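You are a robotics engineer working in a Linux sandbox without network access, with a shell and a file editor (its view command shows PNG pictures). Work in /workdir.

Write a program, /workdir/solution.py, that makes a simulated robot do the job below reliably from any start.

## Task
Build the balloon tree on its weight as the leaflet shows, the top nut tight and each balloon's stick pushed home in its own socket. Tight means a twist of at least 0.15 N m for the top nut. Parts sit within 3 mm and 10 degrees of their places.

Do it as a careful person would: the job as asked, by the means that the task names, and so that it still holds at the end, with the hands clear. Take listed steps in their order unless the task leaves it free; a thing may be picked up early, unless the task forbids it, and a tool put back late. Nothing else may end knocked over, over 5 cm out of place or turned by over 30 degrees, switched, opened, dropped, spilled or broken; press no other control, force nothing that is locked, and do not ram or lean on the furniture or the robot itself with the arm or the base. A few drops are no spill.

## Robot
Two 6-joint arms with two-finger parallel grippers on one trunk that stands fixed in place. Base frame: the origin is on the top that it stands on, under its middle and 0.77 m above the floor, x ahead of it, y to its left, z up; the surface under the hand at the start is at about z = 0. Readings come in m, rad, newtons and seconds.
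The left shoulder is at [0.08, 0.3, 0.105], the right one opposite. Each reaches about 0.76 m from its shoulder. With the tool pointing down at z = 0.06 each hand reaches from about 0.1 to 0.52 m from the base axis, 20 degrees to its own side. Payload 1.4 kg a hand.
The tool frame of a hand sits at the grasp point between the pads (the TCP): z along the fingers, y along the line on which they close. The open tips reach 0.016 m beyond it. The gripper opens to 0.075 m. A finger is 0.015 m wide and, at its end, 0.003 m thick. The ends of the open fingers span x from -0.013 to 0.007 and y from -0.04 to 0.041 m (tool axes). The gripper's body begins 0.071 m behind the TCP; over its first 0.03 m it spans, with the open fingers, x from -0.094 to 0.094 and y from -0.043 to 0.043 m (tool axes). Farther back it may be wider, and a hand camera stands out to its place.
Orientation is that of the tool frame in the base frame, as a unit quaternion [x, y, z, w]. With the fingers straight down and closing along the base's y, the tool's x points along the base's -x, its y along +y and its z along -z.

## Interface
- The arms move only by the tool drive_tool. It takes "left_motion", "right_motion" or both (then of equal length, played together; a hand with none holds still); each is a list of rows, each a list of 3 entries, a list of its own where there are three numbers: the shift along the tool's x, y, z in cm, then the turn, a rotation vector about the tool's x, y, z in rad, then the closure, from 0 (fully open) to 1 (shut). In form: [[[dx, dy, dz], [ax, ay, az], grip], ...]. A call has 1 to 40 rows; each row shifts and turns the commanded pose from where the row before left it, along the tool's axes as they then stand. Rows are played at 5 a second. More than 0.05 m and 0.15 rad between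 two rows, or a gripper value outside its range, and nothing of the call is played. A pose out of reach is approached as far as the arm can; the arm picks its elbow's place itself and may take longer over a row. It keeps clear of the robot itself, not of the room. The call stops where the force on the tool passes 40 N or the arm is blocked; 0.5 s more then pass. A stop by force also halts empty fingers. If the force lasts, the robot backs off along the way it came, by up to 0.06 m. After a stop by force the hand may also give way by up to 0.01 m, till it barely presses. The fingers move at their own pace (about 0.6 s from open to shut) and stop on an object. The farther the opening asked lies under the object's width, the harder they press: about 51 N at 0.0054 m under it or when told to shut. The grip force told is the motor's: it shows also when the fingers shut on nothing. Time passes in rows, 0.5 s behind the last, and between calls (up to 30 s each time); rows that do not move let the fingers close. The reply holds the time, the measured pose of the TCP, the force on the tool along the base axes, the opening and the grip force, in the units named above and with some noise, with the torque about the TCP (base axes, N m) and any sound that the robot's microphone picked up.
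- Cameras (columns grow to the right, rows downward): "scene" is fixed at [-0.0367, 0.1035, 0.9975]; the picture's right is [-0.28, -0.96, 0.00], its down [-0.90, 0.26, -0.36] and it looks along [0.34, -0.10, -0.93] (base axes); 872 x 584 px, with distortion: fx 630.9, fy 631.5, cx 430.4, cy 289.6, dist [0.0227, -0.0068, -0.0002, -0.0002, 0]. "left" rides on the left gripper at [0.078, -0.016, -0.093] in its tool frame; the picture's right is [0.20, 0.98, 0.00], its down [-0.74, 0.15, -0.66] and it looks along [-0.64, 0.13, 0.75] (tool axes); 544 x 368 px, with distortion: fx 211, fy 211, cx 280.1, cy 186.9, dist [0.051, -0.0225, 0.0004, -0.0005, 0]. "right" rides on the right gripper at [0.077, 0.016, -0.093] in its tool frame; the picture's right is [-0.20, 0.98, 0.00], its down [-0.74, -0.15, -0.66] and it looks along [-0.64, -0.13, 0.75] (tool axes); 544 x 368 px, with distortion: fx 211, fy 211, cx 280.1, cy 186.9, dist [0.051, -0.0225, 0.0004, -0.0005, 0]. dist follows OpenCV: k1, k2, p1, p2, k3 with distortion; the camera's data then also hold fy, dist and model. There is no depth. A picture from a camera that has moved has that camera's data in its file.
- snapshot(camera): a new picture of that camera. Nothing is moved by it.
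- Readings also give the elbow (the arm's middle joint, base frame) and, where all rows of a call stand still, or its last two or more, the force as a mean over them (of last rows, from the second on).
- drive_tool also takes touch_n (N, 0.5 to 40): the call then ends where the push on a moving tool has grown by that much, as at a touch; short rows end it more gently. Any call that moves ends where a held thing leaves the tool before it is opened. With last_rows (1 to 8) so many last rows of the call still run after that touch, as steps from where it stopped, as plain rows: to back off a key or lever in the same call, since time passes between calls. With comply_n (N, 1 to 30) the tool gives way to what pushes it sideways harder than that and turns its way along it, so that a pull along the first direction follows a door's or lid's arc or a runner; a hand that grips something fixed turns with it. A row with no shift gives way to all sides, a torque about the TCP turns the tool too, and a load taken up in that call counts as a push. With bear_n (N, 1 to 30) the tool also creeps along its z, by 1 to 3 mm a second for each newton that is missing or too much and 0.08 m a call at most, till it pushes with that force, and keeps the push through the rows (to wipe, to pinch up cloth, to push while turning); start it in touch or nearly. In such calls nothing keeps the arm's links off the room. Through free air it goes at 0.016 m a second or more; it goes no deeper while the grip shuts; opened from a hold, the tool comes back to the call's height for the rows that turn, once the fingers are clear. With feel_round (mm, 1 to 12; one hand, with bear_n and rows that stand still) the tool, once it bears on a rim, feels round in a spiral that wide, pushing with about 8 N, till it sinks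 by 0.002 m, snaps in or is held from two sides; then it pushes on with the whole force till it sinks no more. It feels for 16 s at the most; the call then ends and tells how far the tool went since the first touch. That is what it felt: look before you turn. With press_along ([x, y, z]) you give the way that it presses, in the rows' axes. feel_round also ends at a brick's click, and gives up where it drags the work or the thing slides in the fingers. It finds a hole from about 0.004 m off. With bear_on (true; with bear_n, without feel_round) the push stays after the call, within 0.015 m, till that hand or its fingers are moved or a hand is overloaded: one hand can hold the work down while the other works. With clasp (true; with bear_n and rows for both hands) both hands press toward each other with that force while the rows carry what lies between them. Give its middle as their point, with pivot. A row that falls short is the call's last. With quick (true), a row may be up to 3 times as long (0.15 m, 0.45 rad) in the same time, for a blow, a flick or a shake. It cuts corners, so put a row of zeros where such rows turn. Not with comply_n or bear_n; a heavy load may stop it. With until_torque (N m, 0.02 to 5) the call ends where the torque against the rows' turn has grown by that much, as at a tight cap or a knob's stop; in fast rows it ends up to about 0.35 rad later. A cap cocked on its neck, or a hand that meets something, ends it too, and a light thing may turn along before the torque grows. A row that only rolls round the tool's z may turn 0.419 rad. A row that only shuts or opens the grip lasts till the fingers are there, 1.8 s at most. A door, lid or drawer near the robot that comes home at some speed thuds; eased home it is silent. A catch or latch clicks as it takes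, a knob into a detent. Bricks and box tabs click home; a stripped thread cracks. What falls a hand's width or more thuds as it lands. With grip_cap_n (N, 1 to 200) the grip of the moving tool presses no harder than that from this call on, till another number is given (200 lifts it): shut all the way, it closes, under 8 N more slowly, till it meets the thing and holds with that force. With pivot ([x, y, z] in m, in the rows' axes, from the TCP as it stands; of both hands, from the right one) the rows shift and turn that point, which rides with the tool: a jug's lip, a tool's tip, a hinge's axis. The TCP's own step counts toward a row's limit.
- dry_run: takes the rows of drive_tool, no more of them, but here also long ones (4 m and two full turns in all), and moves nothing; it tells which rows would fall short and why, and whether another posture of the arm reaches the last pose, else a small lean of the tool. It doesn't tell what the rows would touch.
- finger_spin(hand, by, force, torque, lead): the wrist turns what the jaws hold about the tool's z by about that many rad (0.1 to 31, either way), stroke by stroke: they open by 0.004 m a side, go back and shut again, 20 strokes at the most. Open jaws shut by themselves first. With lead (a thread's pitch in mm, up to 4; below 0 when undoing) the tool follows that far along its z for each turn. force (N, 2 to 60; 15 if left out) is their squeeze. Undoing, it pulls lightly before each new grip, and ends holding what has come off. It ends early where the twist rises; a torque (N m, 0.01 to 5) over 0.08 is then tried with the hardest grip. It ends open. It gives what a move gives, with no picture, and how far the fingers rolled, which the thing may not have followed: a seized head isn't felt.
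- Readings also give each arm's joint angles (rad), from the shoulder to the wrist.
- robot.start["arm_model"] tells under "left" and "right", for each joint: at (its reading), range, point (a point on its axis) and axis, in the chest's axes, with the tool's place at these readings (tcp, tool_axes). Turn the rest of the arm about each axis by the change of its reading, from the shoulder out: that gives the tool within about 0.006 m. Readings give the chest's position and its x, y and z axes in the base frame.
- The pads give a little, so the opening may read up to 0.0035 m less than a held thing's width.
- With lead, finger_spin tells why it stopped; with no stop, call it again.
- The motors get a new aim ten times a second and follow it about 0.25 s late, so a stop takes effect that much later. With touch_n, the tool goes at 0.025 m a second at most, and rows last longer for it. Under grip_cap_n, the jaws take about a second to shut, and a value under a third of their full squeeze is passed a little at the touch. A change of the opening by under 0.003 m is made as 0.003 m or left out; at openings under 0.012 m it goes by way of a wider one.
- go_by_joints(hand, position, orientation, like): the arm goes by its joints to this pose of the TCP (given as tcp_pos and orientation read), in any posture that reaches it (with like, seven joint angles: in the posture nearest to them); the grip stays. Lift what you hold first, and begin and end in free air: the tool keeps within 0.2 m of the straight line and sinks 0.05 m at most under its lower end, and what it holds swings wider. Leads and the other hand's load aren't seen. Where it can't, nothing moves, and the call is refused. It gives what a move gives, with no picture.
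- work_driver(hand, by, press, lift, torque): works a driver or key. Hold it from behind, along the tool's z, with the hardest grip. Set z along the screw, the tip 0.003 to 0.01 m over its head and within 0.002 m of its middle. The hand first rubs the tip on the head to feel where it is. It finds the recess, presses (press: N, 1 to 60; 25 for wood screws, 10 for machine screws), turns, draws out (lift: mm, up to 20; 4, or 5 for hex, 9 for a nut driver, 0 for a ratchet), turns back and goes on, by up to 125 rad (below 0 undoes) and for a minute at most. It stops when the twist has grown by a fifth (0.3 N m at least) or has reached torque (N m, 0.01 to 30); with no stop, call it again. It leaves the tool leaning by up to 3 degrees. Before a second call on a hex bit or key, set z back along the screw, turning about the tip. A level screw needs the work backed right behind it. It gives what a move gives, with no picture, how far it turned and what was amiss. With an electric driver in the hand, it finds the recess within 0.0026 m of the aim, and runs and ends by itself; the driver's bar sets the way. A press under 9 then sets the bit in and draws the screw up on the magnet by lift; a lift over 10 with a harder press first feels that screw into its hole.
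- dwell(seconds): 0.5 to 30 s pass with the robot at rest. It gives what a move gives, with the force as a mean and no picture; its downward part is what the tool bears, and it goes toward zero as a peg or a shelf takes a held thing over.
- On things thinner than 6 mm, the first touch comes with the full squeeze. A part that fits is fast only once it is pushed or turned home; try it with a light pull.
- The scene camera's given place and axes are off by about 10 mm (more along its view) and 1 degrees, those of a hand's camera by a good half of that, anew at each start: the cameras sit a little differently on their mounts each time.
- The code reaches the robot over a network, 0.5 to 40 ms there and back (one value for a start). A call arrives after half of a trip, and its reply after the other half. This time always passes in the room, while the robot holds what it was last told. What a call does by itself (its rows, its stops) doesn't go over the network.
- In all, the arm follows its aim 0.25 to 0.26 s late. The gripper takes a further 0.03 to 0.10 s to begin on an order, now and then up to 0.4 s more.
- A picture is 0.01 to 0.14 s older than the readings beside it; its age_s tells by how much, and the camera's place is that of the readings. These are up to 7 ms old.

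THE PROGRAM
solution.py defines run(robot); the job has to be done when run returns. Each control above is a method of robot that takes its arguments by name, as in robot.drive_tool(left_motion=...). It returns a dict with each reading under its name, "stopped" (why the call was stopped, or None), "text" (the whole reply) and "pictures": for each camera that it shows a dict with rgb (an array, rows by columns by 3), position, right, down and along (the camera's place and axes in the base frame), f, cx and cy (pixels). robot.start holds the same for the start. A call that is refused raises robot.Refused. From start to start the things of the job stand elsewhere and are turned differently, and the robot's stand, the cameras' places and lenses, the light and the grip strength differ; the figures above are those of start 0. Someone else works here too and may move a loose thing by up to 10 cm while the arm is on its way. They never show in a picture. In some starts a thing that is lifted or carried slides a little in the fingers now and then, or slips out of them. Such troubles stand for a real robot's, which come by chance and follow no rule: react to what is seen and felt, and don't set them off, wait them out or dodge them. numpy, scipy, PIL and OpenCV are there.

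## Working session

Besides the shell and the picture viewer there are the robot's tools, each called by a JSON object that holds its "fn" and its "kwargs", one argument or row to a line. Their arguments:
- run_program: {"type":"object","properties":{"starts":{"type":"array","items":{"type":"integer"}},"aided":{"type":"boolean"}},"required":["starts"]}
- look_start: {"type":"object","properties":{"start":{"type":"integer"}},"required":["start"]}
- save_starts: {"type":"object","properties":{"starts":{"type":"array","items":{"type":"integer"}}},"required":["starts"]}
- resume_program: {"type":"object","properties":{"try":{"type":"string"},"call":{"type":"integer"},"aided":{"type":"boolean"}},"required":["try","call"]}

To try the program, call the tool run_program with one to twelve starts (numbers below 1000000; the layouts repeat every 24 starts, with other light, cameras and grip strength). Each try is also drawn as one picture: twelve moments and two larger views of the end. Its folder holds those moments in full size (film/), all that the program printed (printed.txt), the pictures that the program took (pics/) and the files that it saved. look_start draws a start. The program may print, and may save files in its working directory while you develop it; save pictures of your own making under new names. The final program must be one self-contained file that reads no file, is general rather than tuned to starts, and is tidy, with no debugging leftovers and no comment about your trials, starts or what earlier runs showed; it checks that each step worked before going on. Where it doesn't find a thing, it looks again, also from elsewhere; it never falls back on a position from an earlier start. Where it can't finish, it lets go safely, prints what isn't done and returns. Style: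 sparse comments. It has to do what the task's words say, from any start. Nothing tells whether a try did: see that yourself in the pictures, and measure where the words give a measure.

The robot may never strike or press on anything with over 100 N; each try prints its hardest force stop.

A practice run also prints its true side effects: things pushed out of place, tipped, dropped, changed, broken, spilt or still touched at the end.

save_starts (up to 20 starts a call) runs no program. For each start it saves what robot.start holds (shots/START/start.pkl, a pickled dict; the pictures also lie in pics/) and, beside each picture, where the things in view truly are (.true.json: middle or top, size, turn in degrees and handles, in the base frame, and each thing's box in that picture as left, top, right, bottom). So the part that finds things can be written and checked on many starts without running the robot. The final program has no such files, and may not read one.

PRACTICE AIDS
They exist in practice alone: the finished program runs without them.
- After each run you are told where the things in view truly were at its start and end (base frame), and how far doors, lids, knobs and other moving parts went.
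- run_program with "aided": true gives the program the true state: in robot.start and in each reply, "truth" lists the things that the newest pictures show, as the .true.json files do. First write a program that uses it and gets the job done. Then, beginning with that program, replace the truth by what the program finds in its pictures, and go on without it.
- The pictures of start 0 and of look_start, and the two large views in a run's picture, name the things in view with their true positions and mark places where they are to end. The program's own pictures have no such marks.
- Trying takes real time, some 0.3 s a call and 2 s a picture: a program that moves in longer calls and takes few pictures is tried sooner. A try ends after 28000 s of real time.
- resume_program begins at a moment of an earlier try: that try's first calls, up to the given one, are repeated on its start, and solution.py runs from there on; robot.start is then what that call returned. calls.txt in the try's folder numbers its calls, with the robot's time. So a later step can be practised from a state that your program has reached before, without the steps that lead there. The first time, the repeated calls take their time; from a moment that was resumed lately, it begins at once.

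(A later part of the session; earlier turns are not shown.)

```bash
cd /workdir; cat src/h_arms.py src/i_plan.py
```

```text
# ---------------------------------------------------------------- moving the arms

HOME = np.array([0, -0.12, 1.42, 1.26, PI / 2, 0])
PARK = np.array([-0.8, -0.37, 1.62, 1.26, PI / 2, 0])
FRICTION = np.array([0.55, 0.48, 0.82, 0.045, 0.123, 0.135])
JERK = np.array([0.004, 0.0025, 0.003, 0.0025, 0.0025, 0.003])
STIFFNESS = np.array([80, 80, 80, 10, 10, 10])
WIDE, NARROW = 0.075, 0.014
OTHER = {'left': 'right', 'right': 'left'}


class Setback(Exception):
    """A step didn't go as planned."""


def read_joints(hand, reading):
    """The joint angles, made finer by the reading of the tool's pose."""
    q = np.delete(reading[hand + '_joint angles'], 2)
    T = fk(hand, q)
    R = Rotation.from_quat(reading[hand + '_orientation']).as_matrix()
    weight = np.repeat([7.0, 1.0], 3)
    J = jacobian(hand, q) * weight[:, None]
    miss = np.r_[reading[hand + '_tcp_pos'] - T[:3, 3], rlog(R @ T[:3, :3].T)] * weight
    return q + np.linalg.solve(J.T @ J + np.eye(6), J.T @ miss)


def lag_of(hand, q, effort=0):
    """How far an aim has to be ahead of each joint to move it."""
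    return (FRICTION + 0.12 * np.abs(effort - gravity_torque(hand, q))) / STIFFNESS


class Arm:
    """One arm's readings, and what it was last told."""

    def __init__(self, hand, reading):
        self.hand, self.grip, self.way = hand, 0.0, np.zeros(6)
        self.q = read_joints(hand, reading)
        self.note(reading)
        self.aim = self.q

    def note(self, reading):
        q = read_joints(self.hand, reading)
        self.way = np.clip(self.way + (q - self.q) / np.maximum(BACKLASH, 0.002), -1, 1)
        self.q, self.gap = q, reading[self.hand + '_finger_gap']
        self.force = np.array(reading.get(self.hand + '_mean force', reading[self.hand + '_ft_force']))

    def stance(self):
        return Stance(self.hand, self.q, self.way, self.gap)


def rows_between(hand, aims, grip):
    T = fk(hand, np.array(aims))
    return [[(100 * d[:3]).tolist(), d[3:].tolist(), float(grip)] for d in map(untwist, inv(T[:-1]) @ T[1:])]


def in_rows(hand, start, aims):
    """The aims, with more put between those that are too far apart for a row."""
    out = [start]
    for aim in aims:
        step = untwist(inv(fk(hand, out[-1])) @ fk(hand, aim))
        n = 1.2 * max(norm(step[:3]) / 0.049, norm(step[3:]) / 0.148)
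        out += list(np.linspace(out[-1], aim, int(n) + 2)[1:]) if n > 1.2 else [aim]
    return out[1:]


def eased(hand, a, b, pace):
    """Joint aims from a to b, one a row, that start and end slowly."""
    T = fk(hand, np.linspace(a, b, 13))
    D = np.array([untwist(step) for step in inv(T[:-1]) @ T[1:]])
    rows = 12 * max(norm(D[:, :3]).max() / 0.046, norm(D[:, 3:]).max() / 0.14, np.abs(b - a).max() / 12 / 0.16) / pace
    n = int(np.ceil(rows)) + 2
    speed = np.minimum(np.minimum(np.arange(n) + 1, n - np.arange(n)), 2.0)
    return list(a + np.cumsum(speed)[:, None] / speed.sum() * (b - a))


class Rig:
    """The robot, with the estimate of where it and the things truly are."""

    def __init__(self, robot):
        self.robot, self.world, self.gains = robot, World(robot.start), {}
        self.arms = {hand: Arm(hand, robot.start) for hand in HANDS}
        self.unknown = []

    def call(self, name, **arguments):
        reading = getattr(self.robot, name)(**arguments)
        for arm in self.arms.values():
            before = arm.q
            arm.note(reading)
            self.world.wander(arm.hand, norm(arm.q - before))
        return reading

    def stances(self):
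        return {hand: arm.stance() for hand, arm in self.arms.items()}

    def posture(self, hand):
        return self.world.true_q(hand, self.arms[hand].stance())

    def tool(self, hand):
        return self.world.stand(hand) @ fk(hand, self.posture(hand))

    def where(self, thing):
        if thing.parent is None:
            return thing.T
        return (self.where(thing.parent) if isinstance(thing.parent, Thing) else self.tool(thing.parent)) @ thing.T

    def held(self, hand):
        return next((thing for thing in self.world.things if thing.parent == hand), None)

    def bodies(self, but=()):
        """Shapes and poses of all things and both arms, except the ones named."""
        out = [(thing.shape, self.where(thing)) for thing in self.world.things if thing not in but and thing.parent not in but]
        for hand in HANDS:
            if hand not in but:
                out += arm_bodies(self.world.stand(hand) @ links(hand, self.posture(hand)), self.arms[hand].gap)
        return out + self.unknown

    def room(self, hand, but=(), gap=None, laden=True):
        load = self.held(hand) if laden else None
        return Room(hand, self.world, self.bodies((hand, *but)), self.arms[hand].gap if gap is None else gap,
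                    load and (load.shape, load.T))

    def snap(self, camera):
        shot = Shot(camera, self.robot.snapshot(camera=camera)['pictures'][camera], self.stances())
        shot.gain = self.gains.get(camera, shot.gain)
        self.world.aim(shot)
        shot.blank([], afresh=True)
        return shot

    def play(self, hand, aims, **options):
        """Send the joints these aims, one a row."""
        arm = self.arms[hand]
        aims = in_rows(hand, arm.aim, np.clip(aims, Q_LOW + 0.005, Q_HIGH - 0.005))
        for first in range(0, len(aims), 40):
            part = aims[first:first + 40]
            reading = self.call('drive_tool', **{hand + '_motion': rows_between(hand, [arm.aim] + part, arm.grip)}, **options)
            arm.aim = arm.q if reading['stopped'] else part[-1]
            if reading['stopped']:
                break
        return reading

    def follow(self, hand, path, force=np.zeros(3), **options):
        """Go through true joint angles, one a row; each aim is ahead by what friction and the tool's force take."""
        arm, path = self.arms[hand], np.array(path)
        way, slack, aims = np.zeros(6), arm.way, []
        for q, step in zip(path, np.diff(path, axis=0, prepend=[self.posture(hand)])):
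            way, slack = np.clip(way + step / 0.0015, -1, 1), np.clip(slack + step / 0.001, -1, 1)
            effort = force @ jacobian(hand, q)[:3]
            ahead = lag_of(hand, q, effort) * way + effort * (1 / STIFFNESS + np.r_[0, FLEX])
            aims.append(q - Stance(hand, q, slack, 0).terms @ self.world.error[hand] + ahead)
        reading = self.play(hand, aims, **options)
        if not reading['stopped']:
            arm.way = np.where(np.ptp(path, axis=0) > 0.02, slack, arm.way)
        return reading

    def make_room(self, hand, tools):
        """Send the other arm away if it is near where this one is going."""
        other = OTHER[hand]
        room = Room(hand, self.world, [], WIDE)
        q = room.solve(np.array(tools))[0]
        alone = room.clearance(q)
        room.bodies += self.bodies((hand, None, *(thing for thing in self.world.things if thing.parent != other)))
        if (room.clearance(q) < np.minimum(alone, 0.045) - 1e-4).any():
            self.travel(other, PARK)

    def travel(self, hand, goal, but=(), pace=1.0):
        """Go to a posture by a free way; the other arm makes room if it has to."""
        for margin in (0.02, 0.02, 0.012, 0.02, 0.008):
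            route = self.room(hand, but).route(self.posture(hand), goal, margin)
            if route:
                break
            if margin < 0.02 and not self.held(OTHER[hand]) and norm(self.arms[OTHER[hand]].q - PARK) > 0.2:
                self.travel(OTHER[hand], PARK)
        else:
            raise Setback('no free way for the %s arm' % hand)
        path = [q for a, b in zip(route, route[1:]) for q in eased(hand, a, b, pace) + [b]]
        if self.follow(hand, path)['stopped'] or np.abs(self.posture(hand) - goal).max() > 0.06:
            raise Setback('the %s arm was held up' % hand)

    def glide(self, hand, goal, step=0.008, about=np.eye(4), **options):
        """Take the tool to a pose; the frame that it turns about, given in its own, goes straight."""
        start = self.tool(hand)
        change = untwist(inv(start) @ goal)
        n = int(max(norm(change[:3]) / step, norm(change[3:]) / (8 * step))) + 1
        path, margin = self.room(hand).solve(np.array([blend(start @ about, goal @ about, k / n) for k in range(1, n + 1)]) @ inv(about))
        if margin.min() < -0.05:
            raise Setback('the %s arm cannot reach there' % hand)
        return self.follow(hand, path, **options)

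    def servo(self, hand, goal, point=np.zeros(3), axis=EZ, within=0.0006, lever=0.02, tries=5):
        """Bring a point of the tool to where the goal has it. Joints move in jerks, so only those that help are moved."""
        arm = self.arms[hand]
        weigh = np.zeros((6, 6))
        weigh[:3, :3], weigh[3:, 3:] = np.eye(3) - 0.65 * np.outer(axis, axis), lever * np.eye(3)
        choices = np.array(np.unravel_index(np.arange(1, 64), [2] * 6)).T
        for attempt in range(tries + 1):
            T = self.tool(hand)
            miss = weigh @ np.r_[apply(goal, point) - apply(T, point), rlog(goal[:3, :3] @ T[:3, :3].T)]
            if norm(miss) < within or attempt == tries:
                return norm(miss)
            J = jacobian(hand, self.posture(hand))
            J[:3] += np.cross(J[3:].T, T[:3, :3] @ point).T
            J = weigh @ J
            steps = [np.linalg.solve((J * used).T @ (J * used) + 1e-5 * np.eye(6), (J * used).T @ miss) for used in choices]
            step = min(steps, key=lambda s: norm(miss - J @ s) ** 2 + np.sum(
                (norm(J.T) * JERK * (s != 0) * np.where(s * arm.way < 0, 1.4, 1)) ** 2))
            way, lag, full = np.sign(step), arm.aim - arm.q, lag_of(hand, arm.q)
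            ahead = np.where(way * lag > 0.5 * full, lag, 0.9 * full * way)
            self.play(hand, [arm.q + np.where(way, step + BACKLASH * (way - arm.way) + ahead, np.clip(lag, -0.6 * full, 0.6 * full))])

    def set_gap(self, hand, gap, **options):
        arm = self.arms[hand]
        arm.grip = float(np.clip(1 - gap / WIDE, 0, 1))
        self.play(hand, [arm.aim], **options)
        return arm.gap


# ---------------------------------------------------------------- choosing grasps

def symmetries(kind, any_spin=False):
    n = 16 if any_spin else SHAPES[kind].fold or 24
    turns = pose(rz(np.arange(n) * 2 * PI / n))
    return np.concatenate([turns, turns @ pose(rx(PI))]) if kind == 'sleeve' else turns


class Grasp:
    """G is the tool's pose in the thing's frame; the pads meet the thing at the origin of its frame 'spot'."""

    def __init__(self, name, spot, width, merit, G):
        self.name, self.spot, self.width, self.merit, self.G = name, spot, width, merit, G
        self.opening = min(width + 0.016, WIDE)

    def turned(self, S):
        return Grasp(self.name, S @ self.spot, self.width, self.merit, S @ self.G)


def pinches(name, width, merit, heights, azimuths=(0,), depths=(0.002, 0.009), at=np.eye(4)):
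    """Grasps across the z axis of a frame, from all sides."""
    return [Grasp(name, spot, width, merit - 12 * depth, spot @ pose(ry(PI + pitch)) @ pose(None, [0.002, 0, -depth]))
            for z in heights for azimuth in azimuths for spot in [at @ pose(rz(azimuth), [0, 0, z])]
            for pitch in np.arange(-15, 15) * PI / 15 for depth in depths]


def grasps(kind):
    shape = SHAPES[kind]
    if hasattr(shape, 'grasps'):
        return shape.grasps
    if kind in BALLOONS:
        found = pinches('body', 0.032, 0.3, [BELLY[kind] - 0.002], depths=(0.003,))
        found += pinches('stick', 0.006, 0, (0.032, 0.041), np.arange(8) * PI / 8, (0.005, 0.0115))
    elif kind in SOCKETS:
        found = pinches('socket', 0.0142, 0, [-0.0075], (0, PI), (0.004, 0.009), SOCKETS[kind][0])
        found += pinches('body', 0.028, 0.2, [0.01]) if kind == 'hub2' else []
    elif kind == 'bow':
        found = pinches('dome', 0.039, 0, [0.008], np.arange(4) * PI / 8, (0.004, 0.01))
        found += pinches('peg', 0.006, -0.2, [-0.0075], np.arange(4) * PI / 8, (0.0105,))
    elif kind == 'weight':
        found = pinches('rod', 0.0098, 0, (0.07, 0.085, 0.1), np.arange(4) * PI / 2, (-0.003,))
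    else:
        width, heights = (0.022, (-0.004, 0, 0.004)) if kind == 'sleeve' else (0.0254, (-0.009, 0, 0.009))
        found = pinches('body', width, 0, heights)
        for grasp in found:
            grasp.merit -= 12 * abs(grasp.spot[2, 3])
    fits = np.ones(len(found), bool)
    for closed, back, need in ((True, 0, -0.0015), (False, 0, 0.002), (False, 0.012, 0.002), (False, 0.03, 0.002)):
        B = np.array([tool_beads('left', g.width if closed else g.opening) for g in found])
        P = apply(np.array([g.G for g in found]) @ pose(None, [0, 0, -back]), B[..., :3])
        fits &= clearance_of(P, B[..., 3], [(shape, np.eye(4))], False) > need
    shape.grasps = [grasp for grasp, ok in zip(found, fits) if ok]
    return shape.grasps


def backed(T, distance):
    return T @ pose(None, [0, 0, -distance])


def raised(T, distance):
    return T @ pose(None, [0, 0, distance])


def ease_of(room, stages, leeway=0.0):
    """How comfortable runs of tool poses are, or -1; each stage is (poses, opening, clearance needed)."""
    solved = [room.solve(Ts) for Ts, _, _ in stages]
    margin = np.min([m for _, m in solved], 0) - 0.1 + 20 * leeway
    steady = np.max([np.abs(q - solved[0][0]).max(-1) for q, _ in solved], 0) < 1.1
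    spare = np.where((margin > 0) & steady, 0.008, -1)
    for (q, _), (_, gap, need) in zip(solved, stages):
        i = np.flatnonzero(spare > 0)
        spare[i] = np.minimum(spare[i], room.clearance(q[i], tool_beads(room.hand, gap)) - need + leeway)
    return np.where(spare > 0, np.sqrt(np.clip(margin, 0, 0.3)) + 4 * np.sqrt(np.abs(spare)), -1)


def rated(room, poses, candidates, stages, leeway=0.0):
    """For each grasp that works at one of the thing's poses: (ease, the best such pose)."""
    out = {}
    for width in {grasp.width for grasp in candidates}:
        group = [grasp for grasp in candidates if grasp.width == width]
        T, G = np.repeat(poses, len(group), 0), np.tile([grasp.G for grasp in group], (len(poses), 1, 1))
        ease = ease_of(room, stages(T, G, group[0]), leeway).reshape(len(poses), -1)
        out.update({g: (e.max() + g.merit, poses[e.argmax()]) for g, e in zip(group, ease.T) if e.max() >= 0})
    return out


APPROACH, LIFT, HOVER = 0.045, 0.035, 0.012


def taking(T, G, grasp):
    tools = T @ G
    return [(tools, grasp.opening, 0.0015), (backed(tools, APPROACH / 2), grasp.opening, 0.004),
            (backed(tools, APPROACH), grasp.opening, 0.006), (shifted(tools, LIFT * EZ), grasp.width, 0.003)]


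def hand_room(hand, pairs):
    """For pairs of grasps, the first by this hand: how near the hands get while either comes or goes."""
    room = np.ones(len(pairs))
    for mover, order in ((hand, 1), (OTHER[hand], -1)):
        for widths in {(a.width, b.width) for a, b in pairs}:
            i = [k for k, (a, b) in enumerate(pairs) if (a.width, b.width) == widths and room[k] > 0]
            if i:
                moving, still = zip(*(pairs[k][::order] for k in i))
                T = inv(np.array([g.G for g in still])) @ np.array([g.G for g in moving])
                B, bodies = tool_beads(mover, moving[0].opening), hand_bodies(np.eye(4), still[0].width)
                for back in (0, 0.012, 0.03):
                    room[i] = np.minimum(room[i], clearance_of(apply(backed(T, back), B[:, :3]), B[:, 3], bodies, False))
    return room


class Place:
    """Where a part belongs in the weight's frame, and how far above that (along its z) it starts to go in."""

    def __init__(self, step, name, kind, T, depth, host=None, rest=0.0):
        self.step, self.name, self.kind, self.T, self.depth, self.host, self.rest = step, name, kind, T, depth, host, rest
        self.body = SHAPES[kind], T

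    def putting(self, T, G, grasp):
        tools, free = raised(T, self.rest) @ G, grasp.width + 0.008
        return [(tools, free, 0.002), (raised(T, (self.rest + self.depth) / 2) @ G, grasp.width, 0.003),
                (raised(T, self.depth + HOVER) @ G, grasp.width, 0.006), (backed(tools, 0.03), free, 0.003)]

    def access(self, filled, n=70):
        """Some ways for a hand to put the part here when those places are filled: (grasp, pose) pairs."""
        bodies, found = [(SHAPES['weight'], np.eye(4))] + [place.body for place in filled], []
        pairs = [(grasp, self.T @ S) for grasp in grasps(self.kind) for S in symmetries(self.kind)]
        for width in {grasp.width for grasp in grasps(self.kind)}:
            group = [pair for pair in pairs if pair[0].width == width]
            group = [group[k] for k in RNG.permutation(len(group))[:900]]
            T, G, fit = np.array([T for _, T in group]), np.array([g.G for g, _ in group]), np.arange(len(group))
            for tools, gap, need in self.putting(T, G, group[0][0]):
                B = tool_beads('left', gap)
                fit = fit[clearance_of(apply(tools[fit], B[:, :3]), B[:, 3], bodies) > need] if len(fit) else fit
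            found += [group[k] for k in fit[:n]]
        return found


def leaflet_steps():
    """The places in the order of the leaflet; the weight's front is its -y side."""
    low, high, plug = DECK + SLEEVE, DECK + 2 * SLEEVE + HUB, 0.018

    def on_rod(step, name, kind, bottom, rest=0.0):
        T = pose(None, [0, 0, bottom - SHAPES[kind].corners[:, 2].min()])
        return Place(step, name, kind, T, ROD_TOP - bottom, rest=rest)

    def balloon(step, name, kind, host, k):
        mouth = host.T @ SOCKETS[host.kind][k]
        return Place(step, name, kind, raised(pose(swing(EZ, mouth[:3, 2]), mouth[:3, 3]), -plug), plug, host)

    four, two = on_rod(3, 'four-socket hub', 'hub4', low), on_rod(5, 'two-socket hub', 'hub2', high)
    return [on_rod(2, 'lower sleeve', 'sleeve', DECK), Place(2, 'bow', 'bow', pose(None, BOW_HOLE), PEG), four,
            on_rod(4, 'upper sleeve', 'sleeve', low + HUB), two, on_rod(6, 'top nut', 'nut', high + HUB, 0.0072),
            Place(7, 'star', 'star', pose(None, [0, 0, high + HUB + NUT - plug]), plug),
            balloon(7, 'right purple heart', 'purple', two, 0), balloon(7, 'left purple heart', 'purple', two, 1),
            balloon(8, 'right teal balloon', 'teal', four, 0), balloon(8, 'left teal balloon', 'teal', four, 1),
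            balloon(8, 'left pink heart', 'pink', four, 2), balloon(8, 'right pink heart', 'pink', four, 3)]


PLACES = leaflet_steps()
TOP_NUT = PLACES[5]
```

```bash
cd /workdir; cat src/j_watch.py src/k_job.py
```

```text
# ---------------------------------------------------------------- keeping track of things

SURVEY = np.array([[0.32, -0.25, 1.96, 1.33, 0.91, 1.94], [-0.84, -0.1, 1.82, 1.28, 0.76, 1.89], [0.39, -0.32, 1.73, 1.45, 1.61, 0.79],
                   [0.6, -0.02, 1.57, 1.16, 2.18, 1.93], [1.29, -0.39, 1.76, 1.45, 1.79, 0.88], HOME, [0.04, -0.53, 1.87, 1.32, 1.49, -1.4],
                   [0.65, -0.17, 1.85, 1.37, 2.21, -1.9], [1.26, -0.53, 2.15, 1.32, 2.35, -1.4], [-0.74, -0.21, 1.62, 1.43, 1.5, -1.79]])
WEIGHT_ROOM = limb(drum(0.1, 0, 0.1, 0.13, 8))
STAR = np.vstack([np.zeros(3), np.eye(3), -np.eye(3)])


def attitudes_of_tool(hand, toward, n):
    """Random turns of the tool, of the kind that the arm can take up near a point."""
    q = RNG.uniform([-0.6, 0, 0, 1.1, 0.35, -1.9], [0.6, 0, 0, 3.3, 2.8, 1.9], (n, 6))
    q[:, 0] += heading(apply(mirrored(hand, pose(None, -BASE)), toward) * [1, -1 if hand == 'left' else 1, 1])
    return fk(hand, q)[:, :3, :3]


def sharpness(eye, point):
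    """How well a picture from the eye pins the point down in each direction."""
    v = unit(point - eye)
    return (np.eye(3) - 0.93 * v[..., None] * v[..., None, :]) / np.maximum(norm(point - eye), 0.11)[..., None, None] ** 2


def seen_share(eye, point, bodies):
    P = point + 0.009 * STAR + 0.022 * unit(eye - point)
    hidden = np.zeros(len(P), bool)
    for shape, T in bodies:
        hidden |= shape.hides((eye - T[:3, 3]) @ T[:3, :3], (P - T[:3, 3]) @ T[:3, :3])
    return 1 - hidden.mean()


class Watcher(Rig):
    """Finds the things, and checks on them."""

    def sweep(self, hand, postures):
        aims = [self.arms[hand].aim]
        for q in postures:
            aims += eased(hand, aims[-1], q, 1)
        if self.play(hand, aims[1:] + aims[-1:])['stopped']:
            raise Setback('the %s arm was held up' % hand)

    def survey(self):
        for hand in HANDS:
            self.sweep(hand, [HOME, PARK])
        scene = self.snap('scene')
        for _ in range(3):
            shots = [scene]
            for hand in HANDS:
                for q in SURVEY:
                    self.sweep(hand, [q])
                    shots.append(self.snap(hand))
                self.sweep(hand, [PARK])
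            scene = self.snap('scene')
            if not changed(shots[0], scene):
                break
        self.gains = read_table(self.world, shots)
        self.block, self.board, self.weight, self.leaflet = self.world.things
        self.gather(shots)

    def parts(self, kinds=NEEDED):
        return [thing for thing in self.world.things if thing.kind in kinds]

    def tree(self):
        return [thing for thing in self.world.things if self.weight in (thing, thing.parent)]

    def missing(self):
        return {kind: n - len(self.parts([kind])) for kind, n in NEEDED.items() if len(self.parts([kind])) < n}

    def gather(self, shots, wanted=None, **region):
        """Add those of the missing parts to the world that the shots show."""
        known, found = self.bodies(HANDS), []
        for kind, _, T, sigma in find_parts(wanted or self.missing(), shots, known, known[:2], **region):
            found.append(self.world.add(kind, T, np.zeros(6)))
            self.world.reset(found[-1], None, T, doubt(kind, T, sigma / 2))
            found[-1].sure = kind in BALLOONS and T[2, 2] > 0.95
        return found

    def lose(self, thing):
        self.world.things.remove(thing)

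    def look(self, cameras, things=()):
        lost = self.study([self.snap(camera) for camera in cameras], things)
        if self.weight in lost:
            raise Setback('the weight is not where it was')
        return lost

    def study(self, shots, things):
        """Refine the estimate; gives those of the things that the shots don't show where they should be."""
        things = list(dict.fromkeys([*things, self.block, self.board, *self.tree()]))
        memo, lost = self.world.memo(), []
        while True:
            edges = self.world.absorb(shots, [thing for thing in things if thing not in lost])
            for thing in things:
                own = [e for (_, key), e in edges.items() if key is thing]
                if thing not in lost:
                    thing.seen, thing.agreement = sum(e.count for e in own), agreement(own)
            amiss = [t for t in things if t not in lost and t.parent is not self.weight and t.seen > 25 and t.agreement < 0.2 * t.seen / (t.seen + 20)]
            if not amiss:
                return lost
            lost += amiss
            self.world.recall(memo)

    def eye(self, hand):
        return (self.tool(hand) @ self.world.mount[hand])[:3, 3]

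    def vantage(self, hand, point, eyes=(), keep_off=(), facing=None):
        """A posture from which the hand's camera adds most to what the eyes see of the point, or None."""
        n, mount, here = 4000, self.world.mount[hand], self.posture(hand)
        room, bodies = self.room(hand, gap=NARROW), self.bodies((hand,))
        room.bodies += keep_off
        known = sum(sharpness(eye, point) for eye in eyes) + np.eye(3)

        def best(q):
            C = room.tool(q) @ mount
            x, y, z = apply(inv(C), point[None])[:, 0].T
            ok = (np.abs(x) < 0.75 * z) & (-y > 0.1 * z) & (-y < 0.6 * z) & (z > 0.1) & (room.margin(q) > 0.15) & (q[:, 0] < 1.9)
            ok[ok] = room.clearance(q[ok]) > 0.018
            q, places = q[ok], C[ok, :3, 3]
            blur = np.log(np.trace(np.linalg.inv(known + sharpness(places, point)), axis1=1, axis2=2))
            cost = blur + np.minimum(norm(q - here), 0.1) + 0.06 * norm(q - here)
            targets = np.broadcast_to(point, places.shape)
            if facing is not None:
                along = unit(places - point) @ facing
                cost = cost - 3 * np.log(np.minimum(np.abs(along) / norm(facing), 0.8) + 0.05)
                targets = point + np.sign(along)[:, None] * facing
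            return q[sorted(np.argsort(cost)[:30], key=lambda i: cost[i] - 2 * seen_share(places[i], targets[i], bodies))[:6]]

        ray = unit(np.c_[RNG.uniform(-0.7, 0.7, n), RNG.uniform(-0.55, -0.15, n), np.ones(n)])
        spot = apply(mount, ray * RNG.uniform(0.13, 0.38, (n, 1)))
        R = attitudes_of_tool(hand, point, n)
        q, margin = room.solve(pose(R, point - (R @ spot[..., None])[..., 0]))
        q = best(np.vstack([here, q[margin > 0.15]]))
        for spread in (0.15, 0.07):
            q = best(np.vstack([q, np.repeat(q, 60, 0) + RNG.normal(size=(60 * len(q), 6)) * spread * [0.5, 1, 1, 1, 1, 2]]))
        return q[0] if len(q) else None

    def observe(self, hand, point, *arguments, **options):
        """Bring the hand's camera to a vantage, if there is one."""
        q = self.vantage(hand, point, *arguments, **options)
        if q is not None:
            if self.arms[hand].gap > NARROW + 0.004:
                self.set_gap(hand, NARROW)
            self.travel(hand, q)
        return q is not None

    def close_up(self, point, shots, facing=None):
        """One more shot of a point, by the nearer hand if it can."""
        for hand in HANDS[::1 if point[1] > 0 else -1]:
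            if not self.held(hand) and self.observe(hand, point, [shot.C[:3, 3] for shot in shots], facing=facing):
                return [self.snap(hand)]
        return []

    def examine(self, thing):
        """Look at a loose part from close by, and fit it afresh."""
        point, shots = apply(thing.T, heart_of(thing.kind)), []
        for _ in range(2):
            shots += self.close_up(point, shots)
        self.study(shots, [])
        self.lose(thing)
        found = self.gather(shots + [self.snap('scene')], {thing.kind: 1}, low=point - 0.1, high=point + 0.1)
        if not found:
            raise Setback('the %s is not where it was' % thing.kind)
        thing = found[0]
        self.study(shots, found)
        for _ in range(4 if thing.kind == 'nut' else 0):
            vote = socket_side(thing.T, shots, self.bodies((*HANDS, thing)))
            if vote < 0:
                self.world.reset(thing, None, thing.T @ pose(rx(PI)), self.world.cov[thing.at, thing.at].diagonal() * np.eye(6))
            if abs(vote) > 0.25:
                break
            shots = self.close_up(thing.T[:3, 3], shots, thing.T[:3, 2] * NUT / 2) + shots
            self.study(shots[:1], found)
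        thing.sure = True

    def tour(self):
        """Shots of the whole table, taken with heed to what stands on it."""
        shots = []
        for hand in HANDS:
            self.travel(hand, PARK)
        for hand in HANDS:
            for q in SURVEY:
                if self.room(hand).clearance(q)[0] > 0.03:
                    self.travel(hand, q)
                    shots.append(self.snap(hand))
            self.travel(hand, PARK)
        return shots + [self.snap('scene')]

    def find_weight(self):
        """Make sure of where the weight stands; tells whether it has moved."""
        weight = self.weight
        before = weight.T
        for attempt in range(3):
            shots = self.tour() if attempt == 2 else [self.snap(camera) for camera in ('scene', *HANDS)]
            if weight in self.study(shots, []) or weight.seen < 40:
                near = np.linspace(-0.12, 0.12, 9)
                T = find_standing('weight', shots, before[0, 3] + near, before[1, 3] + near, heading(before[:3, 0]) + 4 * near)[0]
                self.world.reset(weight, None, T, np.diag(np.square([0.008, 0.008, 0, 0, 0, 0.06])))
                if weight in self.study(shots, []) or weight.agreement < 0.3:
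                    self.unknown = [(WEIGHT_ROOM, before)]
                    for hand in HANDS:
                        self.travel(hand, PARK)
                    continue
            self.unknown = []
            return differ('weight', before, weight.T, 0.015, 0.15)
        raise Setback('the weight cannot be found')

    def take_stock(self):
        """Check on all loose parts, and look for the missing ones."""
        shots = self.tour()
        for thing in self.study(shots, [thing for thing in self.parts() if thing.parent is None]):
            if thing.kind in NEEDED:
                self.lose(thing)
        self.gather(shots)


# ---------------------------------------------------------------- handling things

TIP = np.array([0.001, 0, 0.016])
GRIPPED = np.array([0.0015, 0.0005, 0.0015, 0.03, 0.07, 0.04])
SLIDE = np.array([0.001, 0.0003, 0.001, 0.015, 0.04, 0.02])
NUDGED = np.diag(np.square([0.001, 0.001, 0, 0, 0, 0.012]))


def in_hand_doubt(T, sigma):
    """Covariance of a held thing's pose, from spreads along the tool's axes about the TCP."""
    A = adjoint(inv(T))
    return A @ np.diag(np.square(sigma)) @ A.T


class Handler(Watcher):
    """Takes things, carries them and lets them go."""

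    def take_options(self, hand, thing):
        room = self.room(hand, (OTHER[hand], thing), laden=False)
        return rated(room, self.where(thing) @ symmetries(thing.kind), grasps(thing.kind), taking)

    def reach(self, hand, T, **options):
        self.travel(hand, self.room(hand).solve(T)[0], **options)

    def grip(self, hand, thing, grasp, S, cameras):
        """From in front of the thing: look, go in and shut the fingers. S is the symmetry under which the grasp is meant."""
        for back in (APPROACH / 2, 0):
            if thing in self.look(cameras, [thing]):
                thing.sure = False
                raise Setback('the %s is not where it was' % thing.kind)
            self.glide(hand, backed(self.where(thing) @ S @ grasp.G, back))
        self.servo(hand, self.where(thing) @ S @ grasp.G, within=0.0012, tries=2)
        if not -0.0045 < self.set_gap(hand, 0) - grasp.width < 0.004:
            thing.sure = False
            self.set_gap(hand, grasp.opening)
            raise Setback('the fingers did not shut on the %s' % thing.kind)
        T = inv(self.tool(hand)) @ self.where(thing)
        spot = T @ S @ grasp.spot
        axis = spot[:3, 2] * [1, 0, 1]
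        side = np.sign(spot[1, 1]) * EY if thing.shape.fold and grasp.name in ('body', 'rod') else spot[:3, 1]
        T = pose(frame(axis, np.cross(side, axis)), spot[:3, 3] * [1, 0, 1]) @ inv(spot) @ T
        self.world.reset(thing, hand, T, in_hand_doubt(T, GRIPPED))

    def take(self, hand, thing, grasp, T):
        S = inv(self.where(thing)) @ T
        self.make_room(hand, [tool for tool, _, _ in taking(T, grasp.G, grasp)])
        if self.room(hand, gap=grasp.opening).clearance(self.posture(hand))[0] < 0.005:
            self.travel(hand, PARK)
        self.set_gap(hand, grasp.opening)
        self.reach(hand, backed(T @ grasp.G, APPROACH))
        self.grip(hand, thing, grasp, S, [hand])

    def lift(self, hand):
        self.glide(hand, shifted(self.tool(hand), LIFT * EZ))
        self.check_load(hand, [hand])

    def check_load(self, hand, cameras):
        """See how the thing lies in the fingers now."""
        thing = self.held(hand)
        if self.arms[hand].gap > 0.002:
            shots, before, fits = [self.snap(camera) for camera in cameras], self.world.memo(), []
            for scale in (1, 5):
                self.world.recall(before)
                self.world.loosen(thing, in_hand_doubt(thing.T, scale * SLIDE))
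                lost = self.study(shots, [thing])
                fits.append((thing.agreement - 0.01 * scale, lost, self.world.memo()))
                if thing.agreement > 0.35 or thing.seen < 25:
                    break
            _, lost, memo = max(fits, key=lambda fit: fit[0])
            self.world.recall(memo)
            if self.weight in lost:
                raise Setback('the weight is not where it was')
            if thing not in lost:
                return
        thing.sure = False
        raise Setback('the %s is not in the fingers as it was' % thing.kind)

    def release(self, hand, gap, parent=None):
        self.play(hand, [self.arms[hand].q])
        self.world.attach(self.held(hand), parent, self.stances())
        self.set_gap(hand, gap)

    def retreat(self, hand, distance=APPROACH):
        room, T = self.room(hand), self.tool(hand)
        ends = [backed(T, distance * share) for share in (1, 0.66, 0.4)]
        self.glide(hand, next((end for end in ends if room.solve(end)[1] > 0.02), ends[-1]))

    def relax(self, hand):
        """Take the commanded pose back to where the arm stands."""
        arm = self.arms[hand]
        q, T = arm.q, fk(hand, arm.q)
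        self.call('go_by_joints', hand=hand, position=T[:3, 3].tolist(),
                  orientation=Rotation.from_matrix(T[:3, :3]).as_quat().tolist(), like=np.insert(q, 2, 0).tolist())
        arm.aim = q

    def holding(self, hand):
        """The grasp that the hand truly has."""
        return Grasp('held', np.eye(4), round(self.arms[hand].gap + 0.001, 4), 0, inv(self.held(hand).T))

    def meeting(self, thing, giver, first, second):
        """A pose of the thing in which it can pass from the giver's grasp to the other hand's, or None."""
        n, holds = 4000, {giver: first, OTHER[giver]: second}
        spots = RNG.uniform([0.2, -0.32, 0.08], [0.48, 0.32, 0.34], (n, 3))
        T = pose(attitudes_of_tool(giver, spots.mean(0), n), spots) @ inv(first.G)
        rooms = {hand: self.room(hand, (*HANDS, thing), g.opening, False) for hand, g in holds.items()}
        for hand, g in holds.items():
            T = T[rooms[hand].solve(T @ g.G)[1] > 0.15]
        if not len(T):
            return None
        T, B = T[:250], shape_beads(thing.shape)
        ease = np.min([ease_of(rooms[hand], [(backed(T @ g.G, back), g.opening, 0.015) for back in (0, APPROACH)])
                       for hand, g in holds.items()], 0)
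        ease[clearance_of(apply(T, B[:, :3]), B[:, 3], rooms[giver].bodies) < 0.025] = -1
        order = np.flatnonzero(ease > 0)
        for k in order[np.argsort(apply(T[order], heart_of(thing.kind)[None])[:, 0, 2] - ease[order])][:12]:
            at, off = ({hand: rooms[hand].solve(backed(T[k] @ g.G, back))[0] for hand, g in holds.items()} for back in (0, APPROACH))
            if min(rooms[hand].apart(mine[hand], rooms[OTHER[hand]], theirs[OTHER[hand]])
                   for hand in HANDS for mine, theirs in ((at, at), (at, off), (off, at))) > 0.03:
                return T[k]
        return None

    def passes(self, thing, giver, firsts, seconds, tries=10):
        """Yields (first, second, pose) for handovers from one of the giver's rated grasps to one of the other hand's."""
        turns = symmetries(thing.kind)
        pairs = [(a, b, S) for a in firsts for b in seconds for S in turns[::max(len(turns) // 8, 1)]]
        pairs = [(a, b.turned(S), b) for a, b, S in (pairs[k] for k in RNG.permutation(len(pairs))[:900])]
        if not pairs:
            return
        room = hand_room(giver, [pair[:2] for pair in pairs])
        worth = np.array([firsts[a] + seconds[b] for a, _, b in pairs]) + 30 * np.minimum(room, 0.012) + 0.1 * RNG.random(len(pairs))
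        for k in [k for k in np.argsort(-worth) if room[k] > 0.004][:tries]:
            T = self.meeting(thing, giver, *pairs[k][:2])
            if T is not None:
                yield pairs[k][0], pairs[k][1], T

    def hand_over(self, giver, grasp, T):
        thing, taker, opening = self.held(giver), OTHER[giver], self.holding(giver).opening
        self.make_room(giver, [T @ inv(thing.T)])
        self.reach(giver, T @ inv(thing.T))
        self.check_load(giver, [giver])
        self.set_gap(taker, grasp.opening)
        self.reach(taker, backed(self.where(thing) @ grasp.G, APPROACH))
        self.check_load(giver, HANDS)
        self.grip(taker, thing, grasp, np.eye(4), HANDS)
        self.set_gap(giver, opening)
        self.retreat(giver)
        self.check_load(taker, HANDS)

    def set_down(self, hand, keep_off=()):
        """Lay what the hand holds on a free part of the table, as low as it goes."""
        thing, n = self.held(hand), 3000
        room = self.room(hand, (OTHER[hand],))
        spots = RNG.uniform([0.1, -0.58, 0], [0.56, 0.62, 0], (n, 3))
        tools = pose(attitudes_of_tool(hand, [0.35, 0.3 if hand == 'left' else -0.3, 0], n), spots)
        B = np.vstack([room.beads, tool_beads(hand, self.holding(hand).opening)])
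        tools[:, 2, 3] = 0.002 - (apply(tools, B[:, :3])[..., 2] - B[:, 3]).min(1)
        tools = tools[np.all([room.solve(T)[1] > 0.1 for T in (tools, shifted(tools, LIFT * EZ), backed(tools, APPROACH))], 0)]
        heights = apply(tools @ thing.T, heart_of(thing.kind)[None])[:, 0, 2]
        for T in tools[np.argsort(heights)]:
            P = apply(T @ thing.T, shape_beads(thing.shape)[:, :3])
            if (clearance_of(P, 0, room.bodies + list(keep_off), False) > 0.035
                    and room.clearance(room.solve(shifted(T, 0.02 * EZ))[0])[0] > 0.02):
                self.make_room(hand, [T])
                self.reach(hand, shifted(T, LIFT * EZ))
                self.glide(hand, T, 0.004)
                self.release(hand, self.holding(hand).opening)
                self.retreat(hand)
                thing.sure = False
                return
        raise Setback('there is no room to lay the %s down' % thing.kind)

    def brace_poses(self, hand, point, keep_off):
        """Poses, in the weight's frame, in which the shut fingertips stand on its deck; best first."""
        n, W = 12000, self.weight.T
        R = attitudes_of_tool(hand, W[:3, 3], n)
        R = R[R[:, 2, 2] < -0.5]
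        spots = apply(W, np.c_[RNG.uniform(-1, 1, (len(R), 2)) * [0.056, 0.061], np.full(len(R), DECK)])
        tools = pose(R, spots - R @ TIP)[norm(spots - W[:3, 3]) > 0.055]
        room = self.room(hand, (OTHER[hand],), gap=0)
        room.bodies += keep_off
        ease = ease_of(room, [(shifted(tools, 0.012 * EZ), 0, 0.006), (shifted(backed(tools, 0.03), 0.012 * EZ), 0, 0.01)])
        x, y, z = apply(inv(tools @ self.world.mount[hand]), point[None])[:, 0].T
        worth = ease + 0.1 * ((np.abs(x) < z) & (y > -0.75 * z) & (y < 0.2 * z)) - 0.4 * tools[:, 2, 2]
        order = np.flatnonzero(ease > 0)
        return inv(W) @ tools[order[np.argsort(-worth[order])]]

    def brace(self, hand, G, force):
        """Hold the weight down with the fingertips."""
        self.set_gap(hand, 0.003)
        self.reach(hand, shifted(backed(self.weight.T @ G, 0.03), 0.012 * EZ))
        self.look([hand])
        self.glide(hand, shifted(self.weight.T @ G, 0.012 * EZ))
        self.glide(hand, self.weight.T @ G, 0.003)
        self.lean(hand, -force * EZ)

    def lean(self, hand, force):
        """Build up a force at the tool, from where it stands."""
        arm = self.arms[hand]
        effort = force @ jacobian(hand, self.posture(hand))[:3]
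        goal = arm.q + effort * (1 / STIFFNESS + np.r_[0, FLEX])
        return self.play(hand, np.linspace(arm.aim, goal, 2 + int(np.abs(goal - arm.aim).max() / 0.03))[1:])
```

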